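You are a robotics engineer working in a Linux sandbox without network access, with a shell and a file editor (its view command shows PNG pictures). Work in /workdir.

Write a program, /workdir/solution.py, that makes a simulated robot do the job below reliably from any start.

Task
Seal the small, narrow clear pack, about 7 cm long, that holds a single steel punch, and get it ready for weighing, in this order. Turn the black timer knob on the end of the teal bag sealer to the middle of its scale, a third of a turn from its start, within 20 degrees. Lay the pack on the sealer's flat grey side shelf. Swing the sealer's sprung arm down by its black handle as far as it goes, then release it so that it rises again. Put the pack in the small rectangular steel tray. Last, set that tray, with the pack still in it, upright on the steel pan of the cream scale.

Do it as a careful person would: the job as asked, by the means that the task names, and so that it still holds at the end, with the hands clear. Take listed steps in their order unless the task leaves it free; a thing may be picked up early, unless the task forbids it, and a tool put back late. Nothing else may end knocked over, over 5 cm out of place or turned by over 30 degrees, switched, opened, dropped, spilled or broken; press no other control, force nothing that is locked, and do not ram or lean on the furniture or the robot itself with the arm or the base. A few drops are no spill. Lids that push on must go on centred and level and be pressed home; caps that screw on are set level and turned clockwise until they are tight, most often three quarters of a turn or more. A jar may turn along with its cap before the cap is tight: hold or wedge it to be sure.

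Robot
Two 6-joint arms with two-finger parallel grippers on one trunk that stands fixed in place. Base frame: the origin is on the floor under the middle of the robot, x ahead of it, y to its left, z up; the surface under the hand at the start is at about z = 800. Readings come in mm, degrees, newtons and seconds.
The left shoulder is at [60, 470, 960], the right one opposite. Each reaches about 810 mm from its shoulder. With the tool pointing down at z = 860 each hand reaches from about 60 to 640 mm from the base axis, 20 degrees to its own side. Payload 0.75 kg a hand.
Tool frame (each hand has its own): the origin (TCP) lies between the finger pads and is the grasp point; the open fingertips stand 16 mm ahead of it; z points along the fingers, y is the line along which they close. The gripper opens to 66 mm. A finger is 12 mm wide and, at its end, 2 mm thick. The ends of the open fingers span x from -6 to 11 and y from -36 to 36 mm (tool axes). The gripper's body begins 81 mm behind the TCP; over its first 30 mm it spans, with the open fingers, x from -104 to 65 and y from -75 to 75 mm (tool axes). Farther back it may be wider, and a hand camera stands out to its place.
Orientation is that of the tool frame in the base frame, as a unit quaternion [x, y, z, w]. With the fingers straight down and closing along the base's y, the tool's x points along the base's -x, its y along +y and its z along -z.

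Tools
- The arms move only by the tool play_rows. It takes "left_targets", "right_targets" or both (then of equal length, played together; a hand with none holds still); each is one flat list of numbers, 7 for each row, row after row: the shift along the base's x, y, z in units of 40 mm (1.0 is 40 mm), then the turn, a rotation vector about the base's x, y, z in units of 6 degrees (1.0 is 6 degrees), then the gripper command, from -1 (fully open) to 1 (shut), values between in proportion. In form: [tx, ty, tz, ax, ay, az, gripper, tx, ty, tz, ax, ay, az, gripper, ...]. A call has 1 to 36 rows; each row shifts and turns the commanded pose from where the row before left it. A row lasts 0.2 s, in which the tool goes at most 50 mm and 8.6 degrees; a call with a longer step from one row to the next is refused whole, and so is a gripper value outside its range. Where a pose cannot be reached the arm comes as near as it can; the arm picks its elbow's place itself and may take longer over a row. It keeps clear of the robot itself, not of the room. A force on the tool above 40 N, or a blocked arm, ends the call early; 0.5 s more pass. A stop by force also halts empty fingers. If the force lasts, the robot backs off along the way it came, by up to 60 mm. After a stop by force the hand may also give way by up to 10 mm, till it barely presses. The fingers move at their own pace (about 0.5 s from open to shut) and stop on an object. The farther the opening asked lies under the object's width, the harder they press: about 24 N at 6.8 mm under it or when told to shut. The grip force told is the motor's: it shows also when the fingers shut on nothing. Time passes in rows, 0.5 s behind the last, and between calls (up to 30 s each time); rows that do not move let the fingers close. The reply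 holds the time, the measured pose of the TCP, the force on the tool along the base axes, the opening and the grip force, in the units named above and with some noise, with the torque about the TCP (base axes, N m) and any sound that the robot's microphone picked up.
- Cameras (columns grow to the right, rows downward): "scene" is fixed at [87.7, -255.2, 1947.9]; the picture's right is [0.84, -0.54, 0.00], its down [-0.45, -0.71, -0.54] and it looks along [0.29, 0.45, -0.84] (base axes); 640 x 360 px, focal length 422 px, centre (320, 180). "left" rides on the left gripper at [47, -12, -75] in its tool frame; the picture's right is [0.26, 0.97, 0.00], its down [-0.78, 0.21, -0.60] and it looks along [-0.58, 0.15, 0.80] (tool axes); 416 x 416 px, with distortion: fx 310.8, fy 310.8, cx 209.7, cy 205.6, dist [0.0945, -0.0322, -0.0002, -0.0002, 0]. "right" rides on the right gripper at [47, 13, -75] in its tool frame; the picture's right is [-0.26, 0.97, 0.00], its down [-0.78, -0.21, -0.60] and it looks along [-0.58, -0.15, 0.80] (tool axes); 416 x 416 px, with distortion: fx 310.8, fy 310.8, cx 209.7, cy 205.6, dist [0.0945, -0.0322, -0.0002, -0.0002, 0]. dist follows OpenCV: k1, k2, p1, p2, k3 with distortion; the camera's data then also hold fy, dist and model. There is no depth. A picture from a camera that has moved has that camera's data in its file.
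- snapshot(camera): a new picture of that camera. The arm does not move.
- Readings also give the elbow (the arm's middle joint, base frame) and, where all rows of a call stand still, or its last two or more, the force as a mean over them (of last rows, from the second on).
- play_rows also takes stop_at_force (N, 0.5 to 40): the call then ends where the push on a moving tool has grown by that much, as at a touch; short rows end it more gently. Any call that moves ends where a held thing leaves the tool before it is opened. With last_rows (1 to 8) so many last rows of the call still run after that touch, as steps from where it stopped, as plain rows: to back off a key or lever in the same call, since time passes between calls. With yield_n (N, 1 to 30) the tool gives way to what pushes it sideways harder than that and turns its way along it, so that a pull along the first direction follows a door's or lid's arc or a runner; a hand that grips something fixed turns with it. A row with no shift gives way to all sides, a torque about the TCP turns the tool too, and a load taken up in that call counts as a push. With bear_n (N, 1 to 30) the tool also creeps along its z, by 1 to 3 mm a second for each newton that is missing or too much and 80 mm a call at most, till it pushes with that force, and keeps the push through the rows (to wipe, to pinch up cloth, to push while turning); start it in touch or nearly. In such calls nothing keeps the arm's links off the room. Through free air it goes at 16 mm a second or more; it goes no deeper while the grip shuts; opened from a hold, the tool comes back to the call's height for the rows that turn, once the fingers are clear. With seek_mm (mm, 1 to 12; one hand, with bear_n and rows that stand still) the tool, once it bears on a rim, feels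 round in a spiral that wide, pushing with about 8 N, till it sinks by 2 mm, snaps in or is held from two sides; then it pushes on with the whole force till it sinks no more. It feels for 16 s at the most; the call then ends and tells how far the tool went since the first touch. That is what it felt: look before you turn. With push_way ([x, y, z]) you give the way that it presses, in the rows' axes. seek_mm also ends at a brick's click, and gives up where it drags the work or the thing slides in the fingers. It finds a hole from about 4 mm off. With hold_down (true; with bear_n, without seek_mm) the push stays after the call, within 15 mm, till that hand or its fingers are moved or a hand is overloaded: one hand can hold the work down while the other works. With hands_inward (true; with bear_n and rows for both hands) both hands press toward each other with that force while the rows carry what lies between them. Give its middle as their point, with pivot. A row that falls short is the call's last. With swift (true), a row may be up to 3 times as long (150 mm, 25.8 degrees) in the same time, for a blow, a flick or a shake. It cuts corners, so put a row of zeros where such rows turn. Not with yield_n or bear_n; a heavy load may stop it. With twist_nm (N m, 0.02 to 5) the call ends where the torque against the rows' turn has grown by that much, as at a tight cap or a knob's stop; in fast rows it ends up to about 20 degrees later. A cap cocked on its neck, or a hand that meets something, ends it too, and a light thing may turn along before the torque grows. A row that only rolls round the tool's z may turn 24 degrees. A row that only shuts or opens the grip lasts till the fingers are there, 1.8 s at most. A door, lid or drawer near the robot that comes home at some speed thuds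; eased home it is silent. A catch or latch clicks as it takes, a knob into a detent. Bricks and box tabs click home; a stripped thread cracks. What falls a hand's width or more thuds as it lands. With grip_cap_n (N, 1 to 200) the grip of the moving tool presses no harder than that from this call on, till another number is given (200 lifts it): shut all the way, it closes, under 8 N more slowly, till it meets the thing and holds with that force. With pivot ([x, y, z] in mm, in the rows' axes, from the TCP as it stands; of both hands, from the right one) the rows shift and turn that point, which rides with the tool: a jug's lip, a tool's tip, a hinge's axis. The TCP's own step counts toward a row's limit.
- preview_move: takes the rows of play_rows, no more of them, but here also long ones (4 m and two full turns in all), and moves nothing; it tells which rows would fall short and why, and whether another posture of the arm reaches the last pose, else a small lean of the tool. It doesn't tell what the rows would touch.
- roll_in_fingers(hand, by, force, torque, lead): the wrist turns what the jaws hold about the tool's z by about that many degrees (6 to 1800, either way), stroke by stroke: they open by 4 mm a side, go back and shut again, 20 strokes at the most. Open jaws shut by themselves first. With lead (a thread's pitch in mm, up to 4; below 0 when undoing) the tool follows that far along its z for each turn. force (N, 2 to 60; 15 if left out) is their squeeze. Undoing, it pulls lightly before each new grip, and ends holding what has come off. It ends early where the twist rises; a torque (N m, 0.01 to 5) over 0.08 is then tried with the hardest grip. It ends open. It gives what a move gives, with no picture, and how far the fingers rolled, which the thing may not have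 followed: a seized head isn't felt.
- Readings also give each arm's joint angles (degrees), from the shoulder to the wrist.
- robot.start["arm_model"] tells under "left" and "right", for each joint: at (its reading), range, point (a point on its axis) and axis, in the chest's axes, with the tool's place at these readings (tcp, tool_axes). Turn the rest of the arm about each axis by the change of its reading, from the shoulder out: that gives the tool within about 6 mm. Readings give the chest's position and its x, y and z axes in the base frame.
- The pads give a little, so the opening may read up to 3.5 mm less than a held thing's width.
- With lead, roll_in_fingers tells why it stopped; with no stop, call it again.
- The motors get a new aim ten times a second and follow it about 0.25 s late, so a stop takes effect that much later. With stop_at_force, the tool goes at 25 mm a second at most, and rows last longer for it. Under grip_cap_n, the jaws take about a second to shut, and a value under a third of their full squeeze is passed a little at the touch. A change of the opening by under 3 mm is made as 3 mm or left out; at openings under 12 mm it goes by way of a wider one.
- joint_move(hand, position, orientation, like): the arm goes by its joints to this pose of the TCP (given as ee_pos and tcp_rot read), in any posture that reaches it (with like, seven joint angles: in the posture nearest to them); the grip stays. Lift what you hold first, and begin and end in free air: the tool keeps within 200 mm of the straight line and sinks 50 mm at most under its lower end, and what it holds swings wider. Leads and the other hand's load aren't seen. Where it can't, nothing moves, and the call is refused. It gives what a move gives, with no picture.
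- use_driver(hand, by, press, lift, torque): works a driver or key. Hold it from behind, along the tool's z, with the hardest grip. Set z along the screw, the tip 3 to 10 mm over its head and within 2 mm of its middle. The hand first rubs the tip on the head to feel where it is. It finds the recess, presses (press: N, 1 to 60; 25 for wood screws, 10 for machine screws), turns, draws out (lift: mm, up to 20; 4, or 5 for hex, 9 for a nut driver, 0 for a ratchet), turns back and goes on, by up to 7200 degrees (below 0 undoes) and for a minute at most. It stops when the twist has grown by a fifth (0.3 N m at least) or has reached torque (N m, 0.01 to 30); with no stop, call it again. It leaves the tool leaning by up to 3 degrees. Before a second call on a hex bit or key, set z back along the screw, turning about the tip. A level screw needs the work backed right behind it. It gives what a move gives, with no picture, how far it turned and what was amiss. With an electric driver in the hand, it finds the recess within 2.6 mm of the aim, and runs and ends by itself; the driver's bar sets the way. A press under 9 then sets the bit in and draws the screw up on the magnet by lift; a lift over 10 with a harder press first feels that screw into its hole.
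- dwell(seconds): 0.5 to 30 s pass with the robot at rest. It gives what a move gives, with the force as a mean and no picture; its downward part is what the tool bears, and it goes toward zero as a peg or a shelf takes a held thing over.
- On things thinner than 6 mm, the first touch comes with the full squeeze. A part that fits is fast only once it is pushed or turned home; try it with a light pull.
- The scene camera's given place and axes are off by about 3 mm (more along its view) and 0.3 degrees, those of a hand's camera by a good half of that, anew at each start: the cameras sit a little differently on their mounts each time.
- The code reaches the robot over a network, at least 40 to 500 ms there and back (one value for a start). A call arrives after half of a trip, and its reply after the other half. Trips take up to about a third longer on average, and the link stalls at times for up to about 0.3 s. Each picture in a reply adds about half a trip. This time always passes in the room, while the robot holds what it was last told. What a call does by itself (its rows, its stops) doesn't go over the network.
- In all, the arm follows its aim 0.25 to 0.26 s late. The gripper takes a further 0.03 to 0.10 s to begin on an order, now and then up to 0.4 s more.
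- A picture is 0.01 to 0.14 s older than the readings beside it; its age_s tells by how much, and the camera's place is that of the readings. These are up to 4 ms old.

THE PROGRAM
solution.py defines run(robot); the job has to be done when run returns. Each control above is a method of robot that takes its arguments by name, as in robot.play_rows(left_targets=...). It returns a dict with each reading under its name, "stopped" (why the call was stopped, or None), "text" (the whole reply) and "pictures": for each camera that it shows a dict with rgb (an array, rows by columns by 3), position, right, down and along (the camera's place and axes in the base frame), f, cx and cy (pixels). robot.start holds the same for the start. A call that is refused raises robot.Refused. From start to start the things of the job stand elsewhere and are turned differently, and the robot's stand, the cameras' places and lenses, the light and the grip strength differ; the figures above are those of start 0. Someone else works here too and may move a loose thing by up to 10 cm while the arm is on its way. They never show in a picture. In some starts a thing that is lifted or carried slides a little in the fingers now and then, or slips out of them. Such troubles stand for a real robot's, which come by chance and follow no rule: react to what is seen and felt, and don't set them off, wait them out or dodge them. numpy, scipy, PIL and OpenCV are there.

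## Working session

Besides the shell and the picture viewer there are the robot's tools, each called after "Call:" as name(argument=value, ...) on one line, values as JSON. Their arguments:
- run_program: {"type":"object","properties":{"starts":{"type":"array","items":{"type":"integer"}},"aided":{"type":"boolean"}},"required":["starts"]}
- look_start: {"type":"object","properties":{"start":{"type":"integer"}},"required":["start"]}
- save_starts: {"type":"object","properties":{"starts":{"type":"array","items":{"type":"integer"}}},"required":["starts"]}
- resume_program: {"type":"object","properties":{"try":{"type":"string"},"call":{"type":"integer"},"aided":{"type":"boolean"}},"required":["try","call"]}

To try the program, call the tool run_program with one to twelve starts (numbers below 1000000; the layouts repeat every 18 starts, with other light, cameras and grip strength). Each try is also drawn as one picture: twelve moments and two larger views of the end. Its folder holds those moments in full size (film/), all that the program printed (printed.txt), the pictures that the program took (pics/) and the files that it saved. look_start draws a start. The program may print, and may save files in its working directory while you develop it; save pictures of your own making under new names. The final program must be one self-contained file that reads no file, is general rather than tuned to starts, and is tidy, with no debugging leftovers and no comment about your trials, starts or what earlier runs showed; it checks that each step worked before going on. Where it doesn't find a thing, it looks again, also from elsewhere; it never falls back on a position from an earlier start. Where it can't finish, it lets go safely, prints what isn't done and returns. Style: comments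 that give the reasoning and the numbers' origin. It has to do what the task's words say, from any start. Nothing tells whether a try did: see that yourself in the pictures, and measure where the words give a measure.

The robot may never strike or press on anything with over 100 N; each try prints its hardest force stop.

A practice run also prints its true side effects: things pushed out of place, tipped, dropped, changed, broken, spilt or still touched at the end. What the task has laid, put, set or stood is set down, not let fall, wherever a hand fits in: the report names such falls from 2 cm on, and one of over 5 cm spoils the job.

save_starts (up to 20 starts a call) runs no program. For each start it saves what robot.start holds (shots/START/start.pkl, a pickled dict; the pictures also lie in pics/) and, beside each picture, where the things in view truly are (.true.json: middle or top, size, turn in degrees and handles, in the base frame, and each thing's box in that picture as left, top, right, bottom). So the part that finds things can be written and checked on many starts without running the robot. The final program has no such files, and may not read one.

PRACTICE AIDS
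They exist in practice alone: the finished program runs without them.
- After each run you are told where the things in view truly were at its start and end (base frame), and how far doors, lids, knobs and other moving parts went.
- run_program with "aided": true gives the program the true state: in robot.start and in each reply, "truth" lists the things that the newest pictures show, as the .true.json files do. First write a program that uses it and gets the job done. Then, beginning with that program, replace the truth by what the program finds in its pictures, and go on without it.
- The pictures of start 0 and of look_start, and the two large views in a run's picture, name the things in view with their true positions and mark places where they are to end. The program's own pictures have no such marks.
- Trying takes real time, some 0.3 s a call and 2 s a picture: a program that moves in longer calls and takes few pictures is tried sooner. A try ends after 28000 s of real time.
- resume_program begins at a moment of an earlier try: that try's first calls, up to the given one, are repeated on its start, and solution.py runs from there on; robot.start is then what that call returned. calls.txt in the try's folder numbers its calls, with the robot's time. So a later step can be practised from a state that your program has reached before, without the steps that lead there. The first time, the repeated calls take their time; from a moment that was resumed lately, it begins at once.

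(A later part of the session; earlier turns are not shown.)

View /workdir/pics/p0.png

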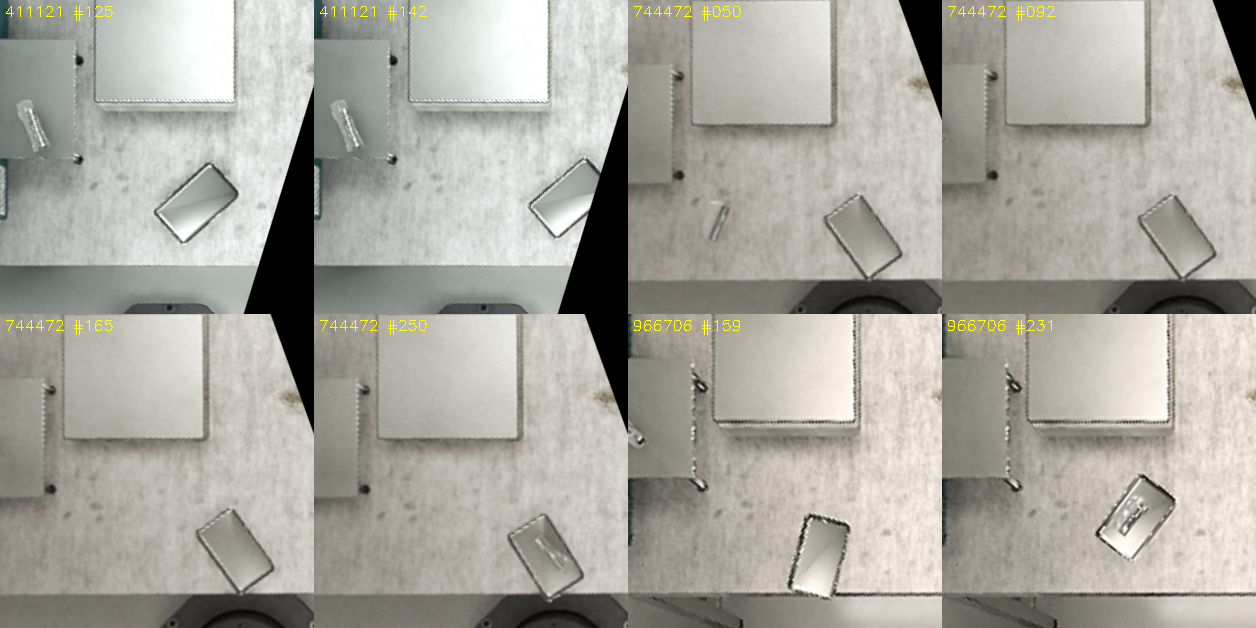

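Call:
run_program(starts=[810000,828002,846003,864005,882006,900008,918012,936014,954015,972017,990015,990006], aided=false)

```text
start 810000: the program ran to its end; ended at 275 s after 180 calls; force stops 0; side effects: none; picture: runs/023_start810000/film.png
truly, at the start (base frame, mm): sealing time dial middle [371.0, 400.0, 833.0], turned to 0.0 degrees (shut 0.0, open 240.0); wrapped punch middle [485.0, 154.0, 808.0], turned 67.0 degrees; sealer tray top [560.0, 348.0, 875.0], turned -90.0 degrees; sealer arm middle [559.0, 400.0, 976.0], turned to -0.0 degrees (shut 0.0, open 22.0); parts tray top [392.0, -35.0, 804.0], turned 69.0 degrees; small parts tray middle [392.0, -35.0, 810.0], turned 69.0 degrees; scale pan top [654.0, 101.0, 870.0], turned 90.0 degrees; inspection stamp middle [450.0, -700.0, 835.0], turned -90.0 degrees
truly, at the end (base frame, mm): sealing time dial middle [371.0, 400.0, 833.0], turned to 115.5 degrees (shut 0.0, open 240.0); wrapped punch middle [663.0, 98.0, 889.0]; sealer tray top [560.0, 348.0, 875.0], turned -90.0 degrees; sealer arm middle [559.0, 400.0, 976.0], turned to -0.0 degrees (shut 0.0, open 22.0); parts tray top [667.0, 111.0, 874.0], turned 164.0 degrees; small parts tray middle [667.0, 111.0, 880.0], turned 164.0 degrees; scale pan top [654.0, 101.0, 870.0], turned 90.0 degrees; bag sealer middle [580.0, 338.0, 857.0], turned -90.0 degrees; inspection stamp middle [450.0, -700.0, 835.0], turned -90.0 degrees
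truly, parts that move: sealing time dial turns from 0 (shut) to 240 (open) degrees: 0 at the start, 0 to 115.5 on the way, 115.5 at the end; sealer arm turns from 0 (shut) to 22 (open) degrees: -0 at the start, -0 to 22 on the way, -0 at the end; tare key slides from 0 (shut) to 2 (open) mm: -0 at the start, -0 to -0 on the way, -0 at the end; scale's power key slides from 0 (shut) to 2 (open) mm: -0 at the start, -0 to -0 on the way, -0 at the end; degreaser spray trigger turns from 0 (shut) to 20 (open) degrees: -0 at the start, -0 to -0 on the way, -0 at the end
All done.

start 828002: the program ran to its end; ended at 323 s after 193 calls; force stops 0; side effects: none; picture: runs/023_start828002/film.png
truly, at the start (base frame, mm): wrapped punch middle [402.0, -23.0, 808.0], turned -119.0 degrees; sealer tray top [560.0, 148.0, 875.0], turned -90.0 degrees; sealer arm middle [559.0, 200.0, 976.0], turned to -0.0 degrees (shut 0.0, open 22.0); parts tray top [342.0, -176.0, 804.0], turned -83.0 degrees; small parts tray middle [342.0, -176.0, 810.0], turned -83.0 degrees; scale pan top [654.0, -99.0, 870.0], turned 90.0 degrees
truly, at the end (base frame, mm): wrapped punch middle [663.0, -108.0, 891.0]; sealer tray top [560.0, 148.0, 875.0], turned -90.0 degrees; sealer arm middle [559.0, 200.0, 976.0], turned to -0.0 degrees (shut 0.0, open 22.0); parts tray top [663.0, -105.0, 874.0], turned -136.0 degrees; small parts tray middle [663.0, -105.0, 880.0], turned -136.0 degrees; scale pan top [654.0, -99.0, 870.0], turned 90.0 degrees
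truly, parts that move: sealer arm turns from 0 (shut) to 22 (open) degrees: -0 at the start, -0 to 22 on the way, -0 at the end; sealing time dial turns from 0 (shut) to 240 (open) degrees: 0 at the start, 0 to 119.6 on the way, 119.6 at the end; tare key slides from 0 (shut) to 2 (open) mm: -0 at the start, -0 to -0 on the way, -0 at the end; scale's power key slides from 0 (shut) to 2 (open) mm: -0 at the start, -0 to -0 on the way, -0 at the end
All done.

start 846003: the program ran to its end; ended at 274 s after 191 calls; force stops 0; side effects: none; picture: runs/023_start846003/film.png
truly, at the start (base frame, mm): sealing time dial middle [371.0, 200.0, 833.0], turned to 0.0 degrees (shut 0.0, open 240.0); wrapped punch middle [451.0, -30.0, 808.0], turned -152.0 degrees; sealer tray top [560.0, 148.0, 875.0], turned -90.0 degrees; sealer arm middle [559.0, 200.0, 976.0], turned to -0.0 degrees (shut 0.0, open 22.0); parts tray top [360.0, -130.0, 804.0], turned 5.0 degrees; small parts tray middle [360.0, -130.0, 810.0], turned 5.0 degrees; scale pan top [654.0, -99.0, 870.0], turned 90.0 degrees
truly, at the end (base frame, mm): wrapped punch middle [662.0, -105.0, 890.0]; sealer tray top [560.0, 148.0, 875.0], turned -90.0 degrees; sealer arm middle [559.0, 200.0, 976.0], turned to -0.0 degrees (shut 0.0, open 22.0); parts tray top [661.0, -107.0, 874.0], turned 14.0 degrees; small parts tray middle [661.0, -107.0, 880.0], turned 14.0 degrees; scale pan top [654.0, -99.0, 870.0], turned 90.0 degrees
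truly, parts that move: sealing time dial turns from 0 (shut) to 240 (open) degrees: 0 at the start, 0 to 113.1 on the way, 113.1 at the end; sealer arm turns from 0 (shut) to 22 (open) degrees: -0 at the start, -0 to 22 on the way, -0 at the end; scale's power key slides from 0 (shut) to 2 (open) mm: -0 at the start, -0 to -0 on the way, -0 at the end; tare key slides from 0 (shut) to 2 (open) mm: -0 at the start, -0 to -0 on the way, -0 at the end; degreaser spray trigger turns from 0 (shut) to 20 (open) degrees: -0 at the start, -0 to -0 on the way, -0 at the end
All done.

start 864005: the program ran to its end; ended at 305 s after 190 calls; force stops 0; side effects: none; picture: runs/023_start864005/film.png
truly, at the start (base frame, mm): sealing time dial middle [321.0, 200.0, 833.0], turned to 0.0 degrees (shut 0.0, open 240.0); wrapped punch middle [319.0, -29.0, 808.0], turned 158.0 degrees; sealer tray top [510.0, 148.0, 875.0], turned -90.0 degrees; sealer arm middle [509.0, 200.0, 976.0], turned to -0.0 degrees (shut 0.0, open 22.0); parts tray top [317.0, -207.0, 804.0], turned -105.0 degrees; small parts tray middle [317.0, -207.0, 810.0], turned -105.0 degrees; scale pan top [604.0, -99.0, 870.0], turned 90.0 degrees; bag sealer middle [530.0, 139.0, 857.0], turned -90.0 degrees
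truly, at the end (base frame, mm): sealing time dial middle [321.0, 200.0, 833.0], turned to 121.0 degrees (shut 0.0, open 240.0); wrapped punch middle [617.0, -110.0, 891.0]; sealer tray top [510.0, 148.0, 875.0], turned -90.0 degrees; sealer arm middle [509.0, 200.0, 976.0], turned to -0.0 degrees (shut 0.0, open 22.0); parts tray top [614.0, -107.0, 874.0], turned -118.0 degrees; small parts tray middle [614.0, -107.0, 880.0], turned -118.0 degrees; scale pan top [604.0, -99.0, 870.0], turned 90.0 degrees
truly, parts that move: sealing time dial turns from 0 (shut) to 240 (open) degrees: 0 at the start, 0 to 121 on the way, 121 at the end; sealer arm turns from 0 (shut) to 22 (open) degrees: -0 at the start, -0 to 22 on the way, -0 at the end; tare key slides from 0 (shut) to 2 (open) mm: -0 at the start, -0 to -0 on the way, -0 at the end; scale's power key slides from 0 (shut) to 2 (open) mm: -0 at the start, -0 to -0 on the way, -0 at the end
All done.

start 882006: the program ran to its end; ended at 292 s after 210 calls; force stops 0; side effects: none; picture: runs/023_start882006/film.png
truly, at the start (base frame, mm): sealing time dial middle [371.0, 200.0, 833.0], turned to 0.0 degrees (shut 0.0, open 240.0); wrapped punch middle [468.0, -2.0, 808.0], turned -82.0 degrees; sealer tray top [560.0, 148.0, 875.0], turned -90.0 degrees; sealer arm middle [559.0, 200.0, 976.0], turned to -0.0 degrees (shut 0.0, open 22.0); parts tray top [419.0, -160.0, 804.0], turned -135.0 degrees; small parts tray middle [419.0, -160.0, 810.0], turned -135.0 degrees; scale pan top [654.0, -99.0, 870.0], turned 90.0 degrees
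truly, at the end (base frame, mm): sealing time dial middle [371.0, 200.0, 833.0], turned to 115.8 degrees (shut 0.0, open 240.0); wrapped punch middle [651.0, -100.0, 890.0]; sealer tray top [560.0, 148.0, 875.0], turned -90.0 degrees; sealer arm middle [559.0, 200.0, 976.0], turned to -0.0 degrees (shut 0.0, open 22.0); parts tray top [645.0, -92.0, 874.0], turned 152.0 degrees; small parts tray middle [645.0, -92.0, 880.0], turned 152.0 degrees; scale pan top [654.0, -99.0, 870.0], turned 90.0 degrees
truly, parts that move: sealing time dial turns from 0 (shut) to 240 (open) degrees: 0 at the start, 0 to 115.8 on the way, 115.8 at the end; sealer arm turns from 0 (shut) to 22 (open) degrees: -0 at the start, -0 to 22 on the way, -0 at the end; scale's power key slides from 0 (shut) to 2 (open) mm: -0 at the start, -0 to -0 on the way, -0 at the end; tare key slides from 0 (shut) to 2 (open) mm: -0 at the start, -0 to -0 on the way, -0 at the end
All done.

start 900008: the program ran to its end; ended at 298 s after 203 calls; force stops 0; side effects: none; picture: runs/023_start900008/film.png
truly, at the start (base frame, mm): sealing time dial middle [321.0, 150.0, 833.0], turned to 0.0 degrees (shut 0.0, open 240.0); wrapped punch middle [413.0, -57.0, 808.0], turned 99.0 degrees; sealer tray top [510.0, 98.0, 875.0], turned -90.0 degrees; sealer arm middle [509.0, 150.0, 976.0], turned to -0.0 degrees (shut 0.0, open 22.0); parts tray top [363.0, -152.0, 804.0], turned 72.0 degrees; small parts tray middle [363.0, -152.0, 810.0], turned 72.0 degrees; scale pan top [604.0, -149.0, 870.0], turned 90.0 degrees
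truly, at the end (base frame, mm): sealing time dial middle [321.0, 150.0, 833.0], turned to 116.9 degrees (shut 0.0, open 240.0); wrapped punch middle [597.0, -155.0, 886.0]; sealer tray top [510.0, 98.0, 875.0], turned -90.0 degrees; sealer arm middle [509.0, 150.0, 976.0], turned to -0.0 degrees (shut 0.0, open 22.0); parts tray top [598.0, -151.0, 874.0], turned 54.0 degrees; small parts tray middle [598.0, -151.0, 880.0], turned 54.0 degrees; scale pan top [604.0, -149.0, 870.0], turned 90.0 degrees
truly, parts that move: sealing time dial turns from 0 (shut) to 240 (open) degrees: 0 at the start, 0 to 116.9 on the way, 116.9 at the end; sealer arm turns from 0 (shut) to 22 (open) degrees: -0 at the start, -0 to 22 on the way, -0 at the end; tare key slides from 0 (shut) to 2 (open) mm: -0 at the start, -0 to -0 on the way, -0 at the end; scale's power key slides from 0 (shut) to 2 (open) mm: -0 at the start, -0 to -0 on the way, -0 at the end
fill_tray: the tray has been moved
weigh: the tray slipped out of the fingers
All done.

start 918012: the program ran to its end; ended at 302 s after 229 calls; force stops 0; side effects: none; picture: runs/023_start918012/film.png
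truly, at the start (base frame, mm): sealing time dial middle [371.0, 400.0, 833.0], turned to 0.0 degrees (shut 0.0, open 240.0); wrapped punch middle [337.0, 256.0, 808.0], turned 171.0 degrees; sealer tray top [560.0, 348.0, 875.0], turned -90.0 degrees; sealer arm middle [559.0, 400.0, 976.0], turned to -0.0 degrees (shut 0.0, open 22.0); parts tray top [460.0, -13.0, 804.0], turned -26.0 degrees; small parts tray middle [460.0, -13.0, 810.0], turned -26.0 degrees; scale pan top [654.0, 101.0, 870.0], turned 90.0 degrees; inspection stamp middle [450.0, -700.0, 835.0], turned -90.0 degrees
truly, at the end (base frame, mm): wrapped punch middle [658.0, 91.0, 890.0]; sealer tray top [560.0, 348.0, 875.0], turned -90.0 degrees; sealer arm middle [559.0, 400.0, 976.0], turned to -0.0 degrees (shut 0.0, open 22.0); parts tray top [659.0, 93.0, 874.0], turned -36.0 degrees; small parts tray middle [659.0, 93.0, 880.0], turned -36.0 degrees; scale pan top [654.0, 101.0, 870.0], turned 90.0 degrees; bag sealer middle [580.0, 338.0, 857.0], turned -90.0 degrees; inspection stamp middle [450.0, -700.0, 835.0], turned -90.0 degrees
truly, parts that move: sealing time dial turns from 0 (shut) to 240 (open) degrees: 0 at the start, 0 to 114.5 on the way, 114.5 at the end; sealer arm turns from 0 (shut) to 22 (open) degrees: -0 at the start, -0 to 22 on the way, -0 at the end; tare key slides from 0 (shut) to 2 (open) mm: -0 at the start, -0 to -0 on the way, -0 at the end; scale's power key slides from 0 (shut) to 2 (open) mm: -0 at the start, -0 to -0 on the way, -0 at the end; degreaser spray trigger turns from 0 (shut) to 20 (open) degrees: -0 at the start, -0 to -0 on the way, -0 at the end
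All done.

start 936014: the program ran to its end; ended at 296 s after 176 calls; force stops 0; side effects: none; picture: runs/023_start936014/film.png
truly, at the start (base frame, mm): sealing time dial middle [321.0, 150.0, 833.0], turned to 0.0 degrees (shut 0.0, open 240.0); wrapped punch middle [308.0, -23.0, 808.0], turned -178.0 degrees; sealer tray top [510.0, 98.0, 875.0], turned -90.0 degrees; sealer arm middle [509.0, 150.0, 976.0], turned to -0.0 degrees (shut 0.0, open 22.0); parts tray top [419.0, -167.0, 804.0], turned -42.0 degrees; small parts tray middle [419.0, -167.0, 810.0], turned -42.0 degrees; scale pan top [604.0, -149.0, 870.0], turned 90.0 degrees
truly, at the end (base frame, mm): sealing time dial middle [321.0, 150.0, 833.0], turned to 126.1 degrees (shut 0.0, open 240.0); wrapped punch middle [614.0, -150.0, 891.0]; sealer tray top [510.0, 98.0, 875.0], turned -90.0 degrees; sealer arm middle [509.0, 150.0, 976.0], turned to -0.0 degrees (shut 0.0, open 22.0); parts tray top [618.0, -142.0, 874.0], turned -122.0 degrees; small parts tray middle [618.0, -142.0, 880.0], turned -122.0 degrees; scale pan top [604.0, -149.0, 870.0], turned 90.0 degrees
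truly, parts that move: sealing time dial turns from 0 (shut) to 240 (open) degrees: 0 at the start, 0 to 126.1 on the way, 126.1 at the end; sealer arm turns from 0 (shut) to 22 (open) degrees: -0 at the start, -0 to 22 on the way, -0 at the end; tare key slides from 0 (shut) to 2 (open) mm: -0 at the start, -0 to -0 on the way, -0 at the end; scale's power key slides from 0 (shut) to 2 (open) mm: -0 at the start, -0 to -0 on the way, -0 at the end
All done.

start 954015: the program ran to its end; ended at 263 s after 180 calls; force stops 1, the hardest at 40 N; side effects: none; picture: runs/023_start954015/film.png
truly, at the start (base frame, mm): sealing time dial middle [321.0, 250.0, 833.0], turned to 0.0 degrees (shut 0.0, open 240.0); wrapped punch middle [429.0, 23.0, 808.0], turned -178.0 degrees; sealer tray top [510.0, 198.0, 875.0], turned -90.0 degrees; sealer arm middle [509.0, 250.0, 976.0], turned to -0.0 degrees (shut 0.0, open 22.0); parts tray top [351.0, -149.0, 804.0], turned 171.0 degrees; small parts tray middle [351.0, -149.0, 810.0], turned 171.0 degrees; scale pan top [604.0, -49.0, 870.0], turned 90.0 degrees; bag sealer middle [530.0, 189.0, 857.0], turned -90.0 degrees
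truly, at the end (base frame, mm): wrapped punch middle [622.0, -41.0, 886.0]; sealer tray top [510.0, 198.0, 875.0], turned -90.0 degrees; sealer arm middle [509.0, 250.0, 976.0], turned to -0.0 degrees (shut 0.0, open 22.0); parts tray top [614.0, -48.0, 874.0], turned -135.0 degrees; small parts tray middle [614.0, -48.0, 880.0], turned -135.0 degrees; scale pan top [604.0, -49.0, 870.0], turned 90.0 degrees
truly, parts that move: sealing time dial turns from 0 (shut) to 240 (open) degrees: 0 at the start, 0 to 121.6 on the way, 121.6 at the end; sealer arm turns from 0 (shut) to 22 (open) degrees: -0 at the start, -0 to 22 on the way, -0 at the end; tare key slides from 0 (shut) to 2 (open) mm: -0 at the start, -0 to -0 on the way, -0 at the end; scale's power key slides from 0 (shut) to 2 (open) mm: -0 at the start, -0 to -0 on the way, -0 at the end
All done.

start 972017: the program ran to its end; ended at 271 s after 183 calls; force stops 0; side effects: none; picture: runs/023_start972017/film.png
truly, at the start (base frame, mm): sealing time dial middle [321.0, 350.0, 833.0], turned to 0.0 degrees (shut 0.0, open 240.0); wrapped punch middle [426.0, 107.0, 808.0], turned 1.0 degrees; sealer tray top [510.0, 298.0, 875.0], turned -90.0 degrees; sealer arm middle [509.0, 350.0, 976.0], turned to -0.0 degrees (shut 0.0, open 22.0); parts tray top [350.0, -58.0, 804.0], turned -5.0 degrees; small parts tray middle [350.0, -58.0, 810.0], turned -5.0 degrees; scale pan top [604.0, 51.0, 870.0], turned 90.0 degrees; bag sealer middle [530.0, 289.0, 857.0], turned -90.0 degrees; inspection stamp middle [400.0, -750.0, 835.0], turned -90.0 degrees
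truly, at the end (base frame, mm): sealing time dial middle [321.0, 350.0, 833.0], turned to 119.2 degrees (shut 0.0, open 240.0); wrapped punch middle [613.0, 51.0, 890.0]; sealer tray top [510.0, 298.0, 875.0], turned -90.0 degrees; sealer arm middle [509.0, 350.0, 976.0], turned to -0.0 degrees (shut 0.0, open 22.0); parts tray top [604.0, 51.0, 874.0], turned -16.0 degrees; small parts tray middle [604.0, 51.0, 880.0], turned -16.0 degrees; scale pan top [604.0, 51.0, 870.0], turned 90.0 degrees; bag sealer middle [530.0, 288.0, 857.0], turned -90.0 degrees; inspection stamp middle [400.0, -750.0, 835.0], turned -90.0 degrees
truly, parts that move: sealing time dial turns from 0 (shut) to 240 (open) degrees: 0 at the start, 0 to 119.2 on the way, 119.2 at the end; sealer arm turns from 0 (shut) to 22 (open) degrees: -0 at the start, -0 to 22 on the way, -0 at the end; tare key slides from 0 (shut) to 2 (open) mm: -0 at the start, -0 to -0 on the way, -0 at the end; scale's power key slides from 0 (shut) to 2 (open) mm: -0 at the start, -0 to -0 on the way, -0 at the end; degreaser spray trigger turns from 0 (shut) to 20 (open) degrees: -0 at the start, -0 to -0 on the way, -0 at the end
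All done.

start 990015: the program ran to its end; ended at 318 s after 183 calls; force stops 1, the hardest at 40 N; side effects: none; picture: runs/023_start990015/film.png
truly, at the start (base frame, mm): sealing time dial middle [321.0, 250.0, 833.0], turned to 0.0 degrees (shut 0.0, open 240.0); wrapped punch middle [429.0, 23.0, 808.0], turned -178.0 degrees; sealer tray top [510.0, 198.0, 875.0], turned -90.0 degrees; sealer arm middle [509.0, 250.0, 976.0], turned to -0.0 degrees (shut 0.0, open 22.0); parts tray top [351.0, -149.0, 804.0], turned 171.0 degrees; small parts tray middle [351.0, -149.0, 810.0], turned 171.0 degrees; scale pan top [604.0, -49.0, 870.0], turned 90.0 degrees; bag sealer middle [530.0, 189.0, 857.0], turned -90.0 degrees
truly, at the end (base frame, mm): sealing time dial middle [321.0, 250.0, 833.0], turned to 119.2 degrees (shut 0.0, open 240.0); wrapped punch middle [600.0, -60.0, 890.0]; sealer tray top [510.0, 198.0, 875.0], turned -90.0 degrees; sealer arm middle [509.0, 250.0, 976.0], turned to -0.0 degrees (shut 0.0, open 22.0); parts tray top [606.0, -51.0, 874.0], turned -135.0 degrees; small parts tray middle [606.0, -51.0, 880.0], turned -135.0 degrees; scale pan top [604.0, -49.0, 870.0], turned 90.0 degrees
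truly, parts that move: sealing time dial turns from 0 (shut) to 240 (open) degrees: 0 at the start, 0 to 119.2 on the way, 119.2 at the end; sealer arm turns from 0 (shut) to 22 (open) degrees: -0 at the start, -0 to 22 on the way, -0 at the end; tare key slides from 0 (shut) to 2 (open) mm: -0 at the start, -0 to -0 on the way, -0 at the end; scale's power key slides from 0 (shut) to 2 (open) mm: -0 at the start, -0 to -0 on the way, -0 at the end
All done.

start 990006: the program ran to its end; ended at 464 s after 262 calls; force stops 1, the hardest at 40 N; side effects: none; picture: runs/023_start990006/film.png
truly, at the start (base frame, mm): sealing time dial middle [371.0, 200.0, 833.0], turned to 0.0 degrees (shut 0.0, open 240.0); wrapped punch middle [468.0, -2.0, 808.0], turned -82.0 degrees; sealer tray top [560.0, 148.0, 875.0], turned -90.0 degrees; sealer arm middle [559.0, 200.0, 976.0], turned to -0.0 degrees (shut 0.0, open 22.0); parts tray top [419.0, -160.0, 804.0], turned -135.0 degrees; small parts tray middle [419.0, -160.0, 810.0], turned -135.0 degrees; scale pan top [654.0, -99.0, 870.0], turned 90.0 degrees
truly, at the end (base frame, mm): sealing time dial middle [371.0, 200.0, 833.0], turned to 112.1 degrees (shut 0.0, open 240.0); wrapped punch middle [658.0, -97.0, 891.0]; sealer tray top [560.0, 148.0, 875.0], turned -90.0 degrees; sealer arm middle [559.0, 200.0, 976.0], turned to -0.0 degrees (shut 0.0, open 22.0); parts tray top [647.0, -95.0, 874.0], turned 151.0 degrees; small parts tray middle [647.0, -95.0, 880.0], turned 151.0 degrees; scale pan top [654.0, -99.0, 870.0], turned 90.0 degrees
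truly, parts that move: sealing time dial turns from 0 (shut) to 240 (open) degrees: 0 at the start, 0 to 112.1 on the way, 112.1 at the end; sealer arm turns from 0 (shut) to 22 (open) degrees: -0 at the start, -0 to 22 on the way, -0 at the end; tare key slides from 0 (shut) to 2 (open) mm: -0 at the start, -0 to -0 on the way, -0 at the end; scale's power key slides from 0 (shut) to 2 (open) mm: -0 at the start, -0 to -0 on the way, -0 at the end
fill_tray: the pack slipped out of the fingers
All done.
```

```bash
cd /workdir && cmp solution.py bak/solution_022.py && echo same && wc -l solution.py && python3 dev/shelf.py 023; ls runs/023* | head -40
```

```text
same
1776 solution.py
runs/023_start810000:
calls.txt
film
film.png
pics
printed.txt
solution.py

runs/023_start828002:
calls.txt
film
film.png
pics
printed.txt
solution.py

runs/023_start846003:
calls.txt
film
film.png
pics
printed.txt
solution.py

runs/023_start864005:
calls.txt
film
film.png
pics
printed.txt
solution.py

runs/023_start882006:
calls.txt
film
film.png
pics
printed.txt
solution.py
```

View /workdir/pics/shelf.png

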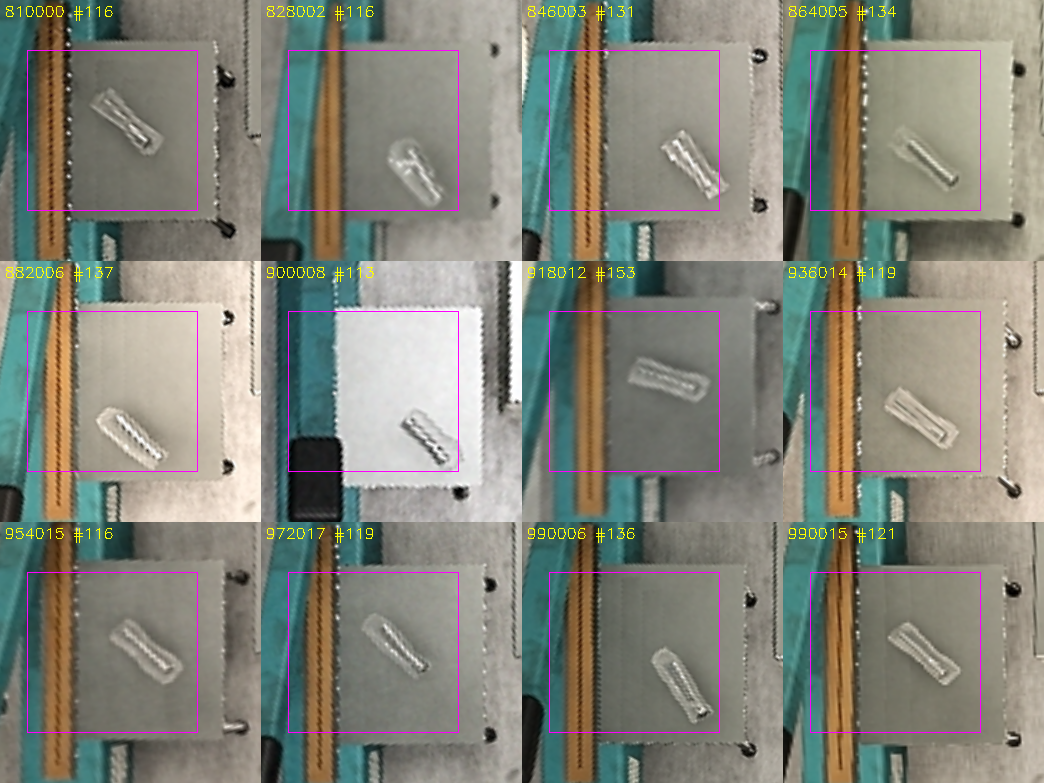

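```bash
cd /workdir && cat dev/shelf.py; ls -la pics/shelf.png; for d in runs/023_*; do echo "== $d"; cat $d/printed.txt; done
```

```text
"""Top views of the shelf in the scene picture taken right after the lever's swing; the true shelf region is drawn in."""
import sys,glob,json,os;sys.path.insert(0,'/workdir')
from solution import *
from PIL import Image
K={**dict.fromkeys((0,9,10,12,13),(371,400)),**dict.fromkeys((1,2,3,6,7),(371,200)),4:(321,200),5:(321,200),8:(321,150),14:(321,150),11:(371,100),15:(321,250),16:(321,250),17:(321,350)}
tiles=[]
for r in sorted(sum((glob.glob(f'runs/{p}*') for p in sys.argv[1:]),[])):
    s=int(r.split('start')[1]);k=Frame([*K[s%18],800])
    ps=sorted(glob.glob(r+'/pics/*.png'));sc=[i for i,p in enumerate(ps) if 'scene' in p]
    # the picture after the swing is the first of two scene pictures with just one or two hand pictures between them
    pick=[a for a,b in zip(sc[2:],sc[3:]) if 2<=b-a<=3] or sc[3:4]
    pick=[a for a in pick if int(os.path.basename(ps[a])[:3])>105];p=ps[pick[0]];d=json.load(open(p[:-3]+'json'));d=d.get('camera',d);d['rgb']=np.array(Image.open(p).convert('RGB'))
    v=View(d);top=TopView(v,k*Frame([189,-70,80]),130,1.0)
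    im=np.ascontiguousarray(top.of(v.rgb).clip(0,255).astype(np.uint8))
    cv2.rectangle(im,(130+70-137,130-80),(130+70+33,130+80),(255,0,255),1)
    im=np.ascontiguousarray(im[::-1,::-1]);cv2.putText(im,f'{s} #{os.path.basename(p)[:3]}',(4,16),0,0.5,(255,255,0),1);tiles.append(im)
while len(tiles)%4: tiles.append(0*tiles[0])
Image.fromarray(np.vstack([np.hstack(tiles[i:i+4]) for i in range(0,len(tiles),4)])).save('pics/shelf.png')
-rw-r--r-- 1 agent agent 924209 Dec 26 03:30 pics/shelf.png
== runs/023_start810000
All done.
== runs/023_start828002
All done.
== runs/023_start846003
All done.
== runs/023_start864005
All done.
== runs/023_start882006
All done.
== runs/023_start900008
fill_tray: the tray has been moved
weigh: the tray slipped out of the fingers
All done.
== runs/023_start918012
All done.
== runs/023_start936014
All done.
== runs/023_start954015
All done.
== runs/023_start972017
All done.
== runs/023_start990006
fill_tray: the pack slipped out of the fingers
All done.
== runs/023_start990015
All done.
```

```bash
cd /workdir && python3 -m py_compile solution.py && grep -nEi "open\(|pickle|np\.load|imread|imwrite|\.save\(|truth|debug|todo|start [0-9]|earlier run|trial" solution.py; grep -n "^import\|^from" solution.py
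```

```text
1187:    def open(self, opening):
1329:            arm.open(WIDE_OPEN)
1414:        arm.open(WIDE_OPEN)
1530:        arm.open(42 if cargo is PACK and self.filled else cargo.opening)  # no more fits between the tray's walls
1550:            arm.open(cargo.release)
1582:        arm.open(cargo.release)
1604:        arm.open(WIDE_OPEN)
1618:            arm.open(44)
1627:            arm.open(44)
1629:            arm.open(WIDE_OPEN)
1650:        arm.open(WIDE_OPEN)
1742:            arm.open(min(arm.width + 18, WIDE_OPEN))
14:import copy
15:import itertools
17:import cv2
18:import numpy as np
19:from scipy import ndimage
20:from scipy.optimize import minimize
21:from scipy.sparse.csgraph import dijkstra
22:from scipy.spatial.transform import Rotation
```

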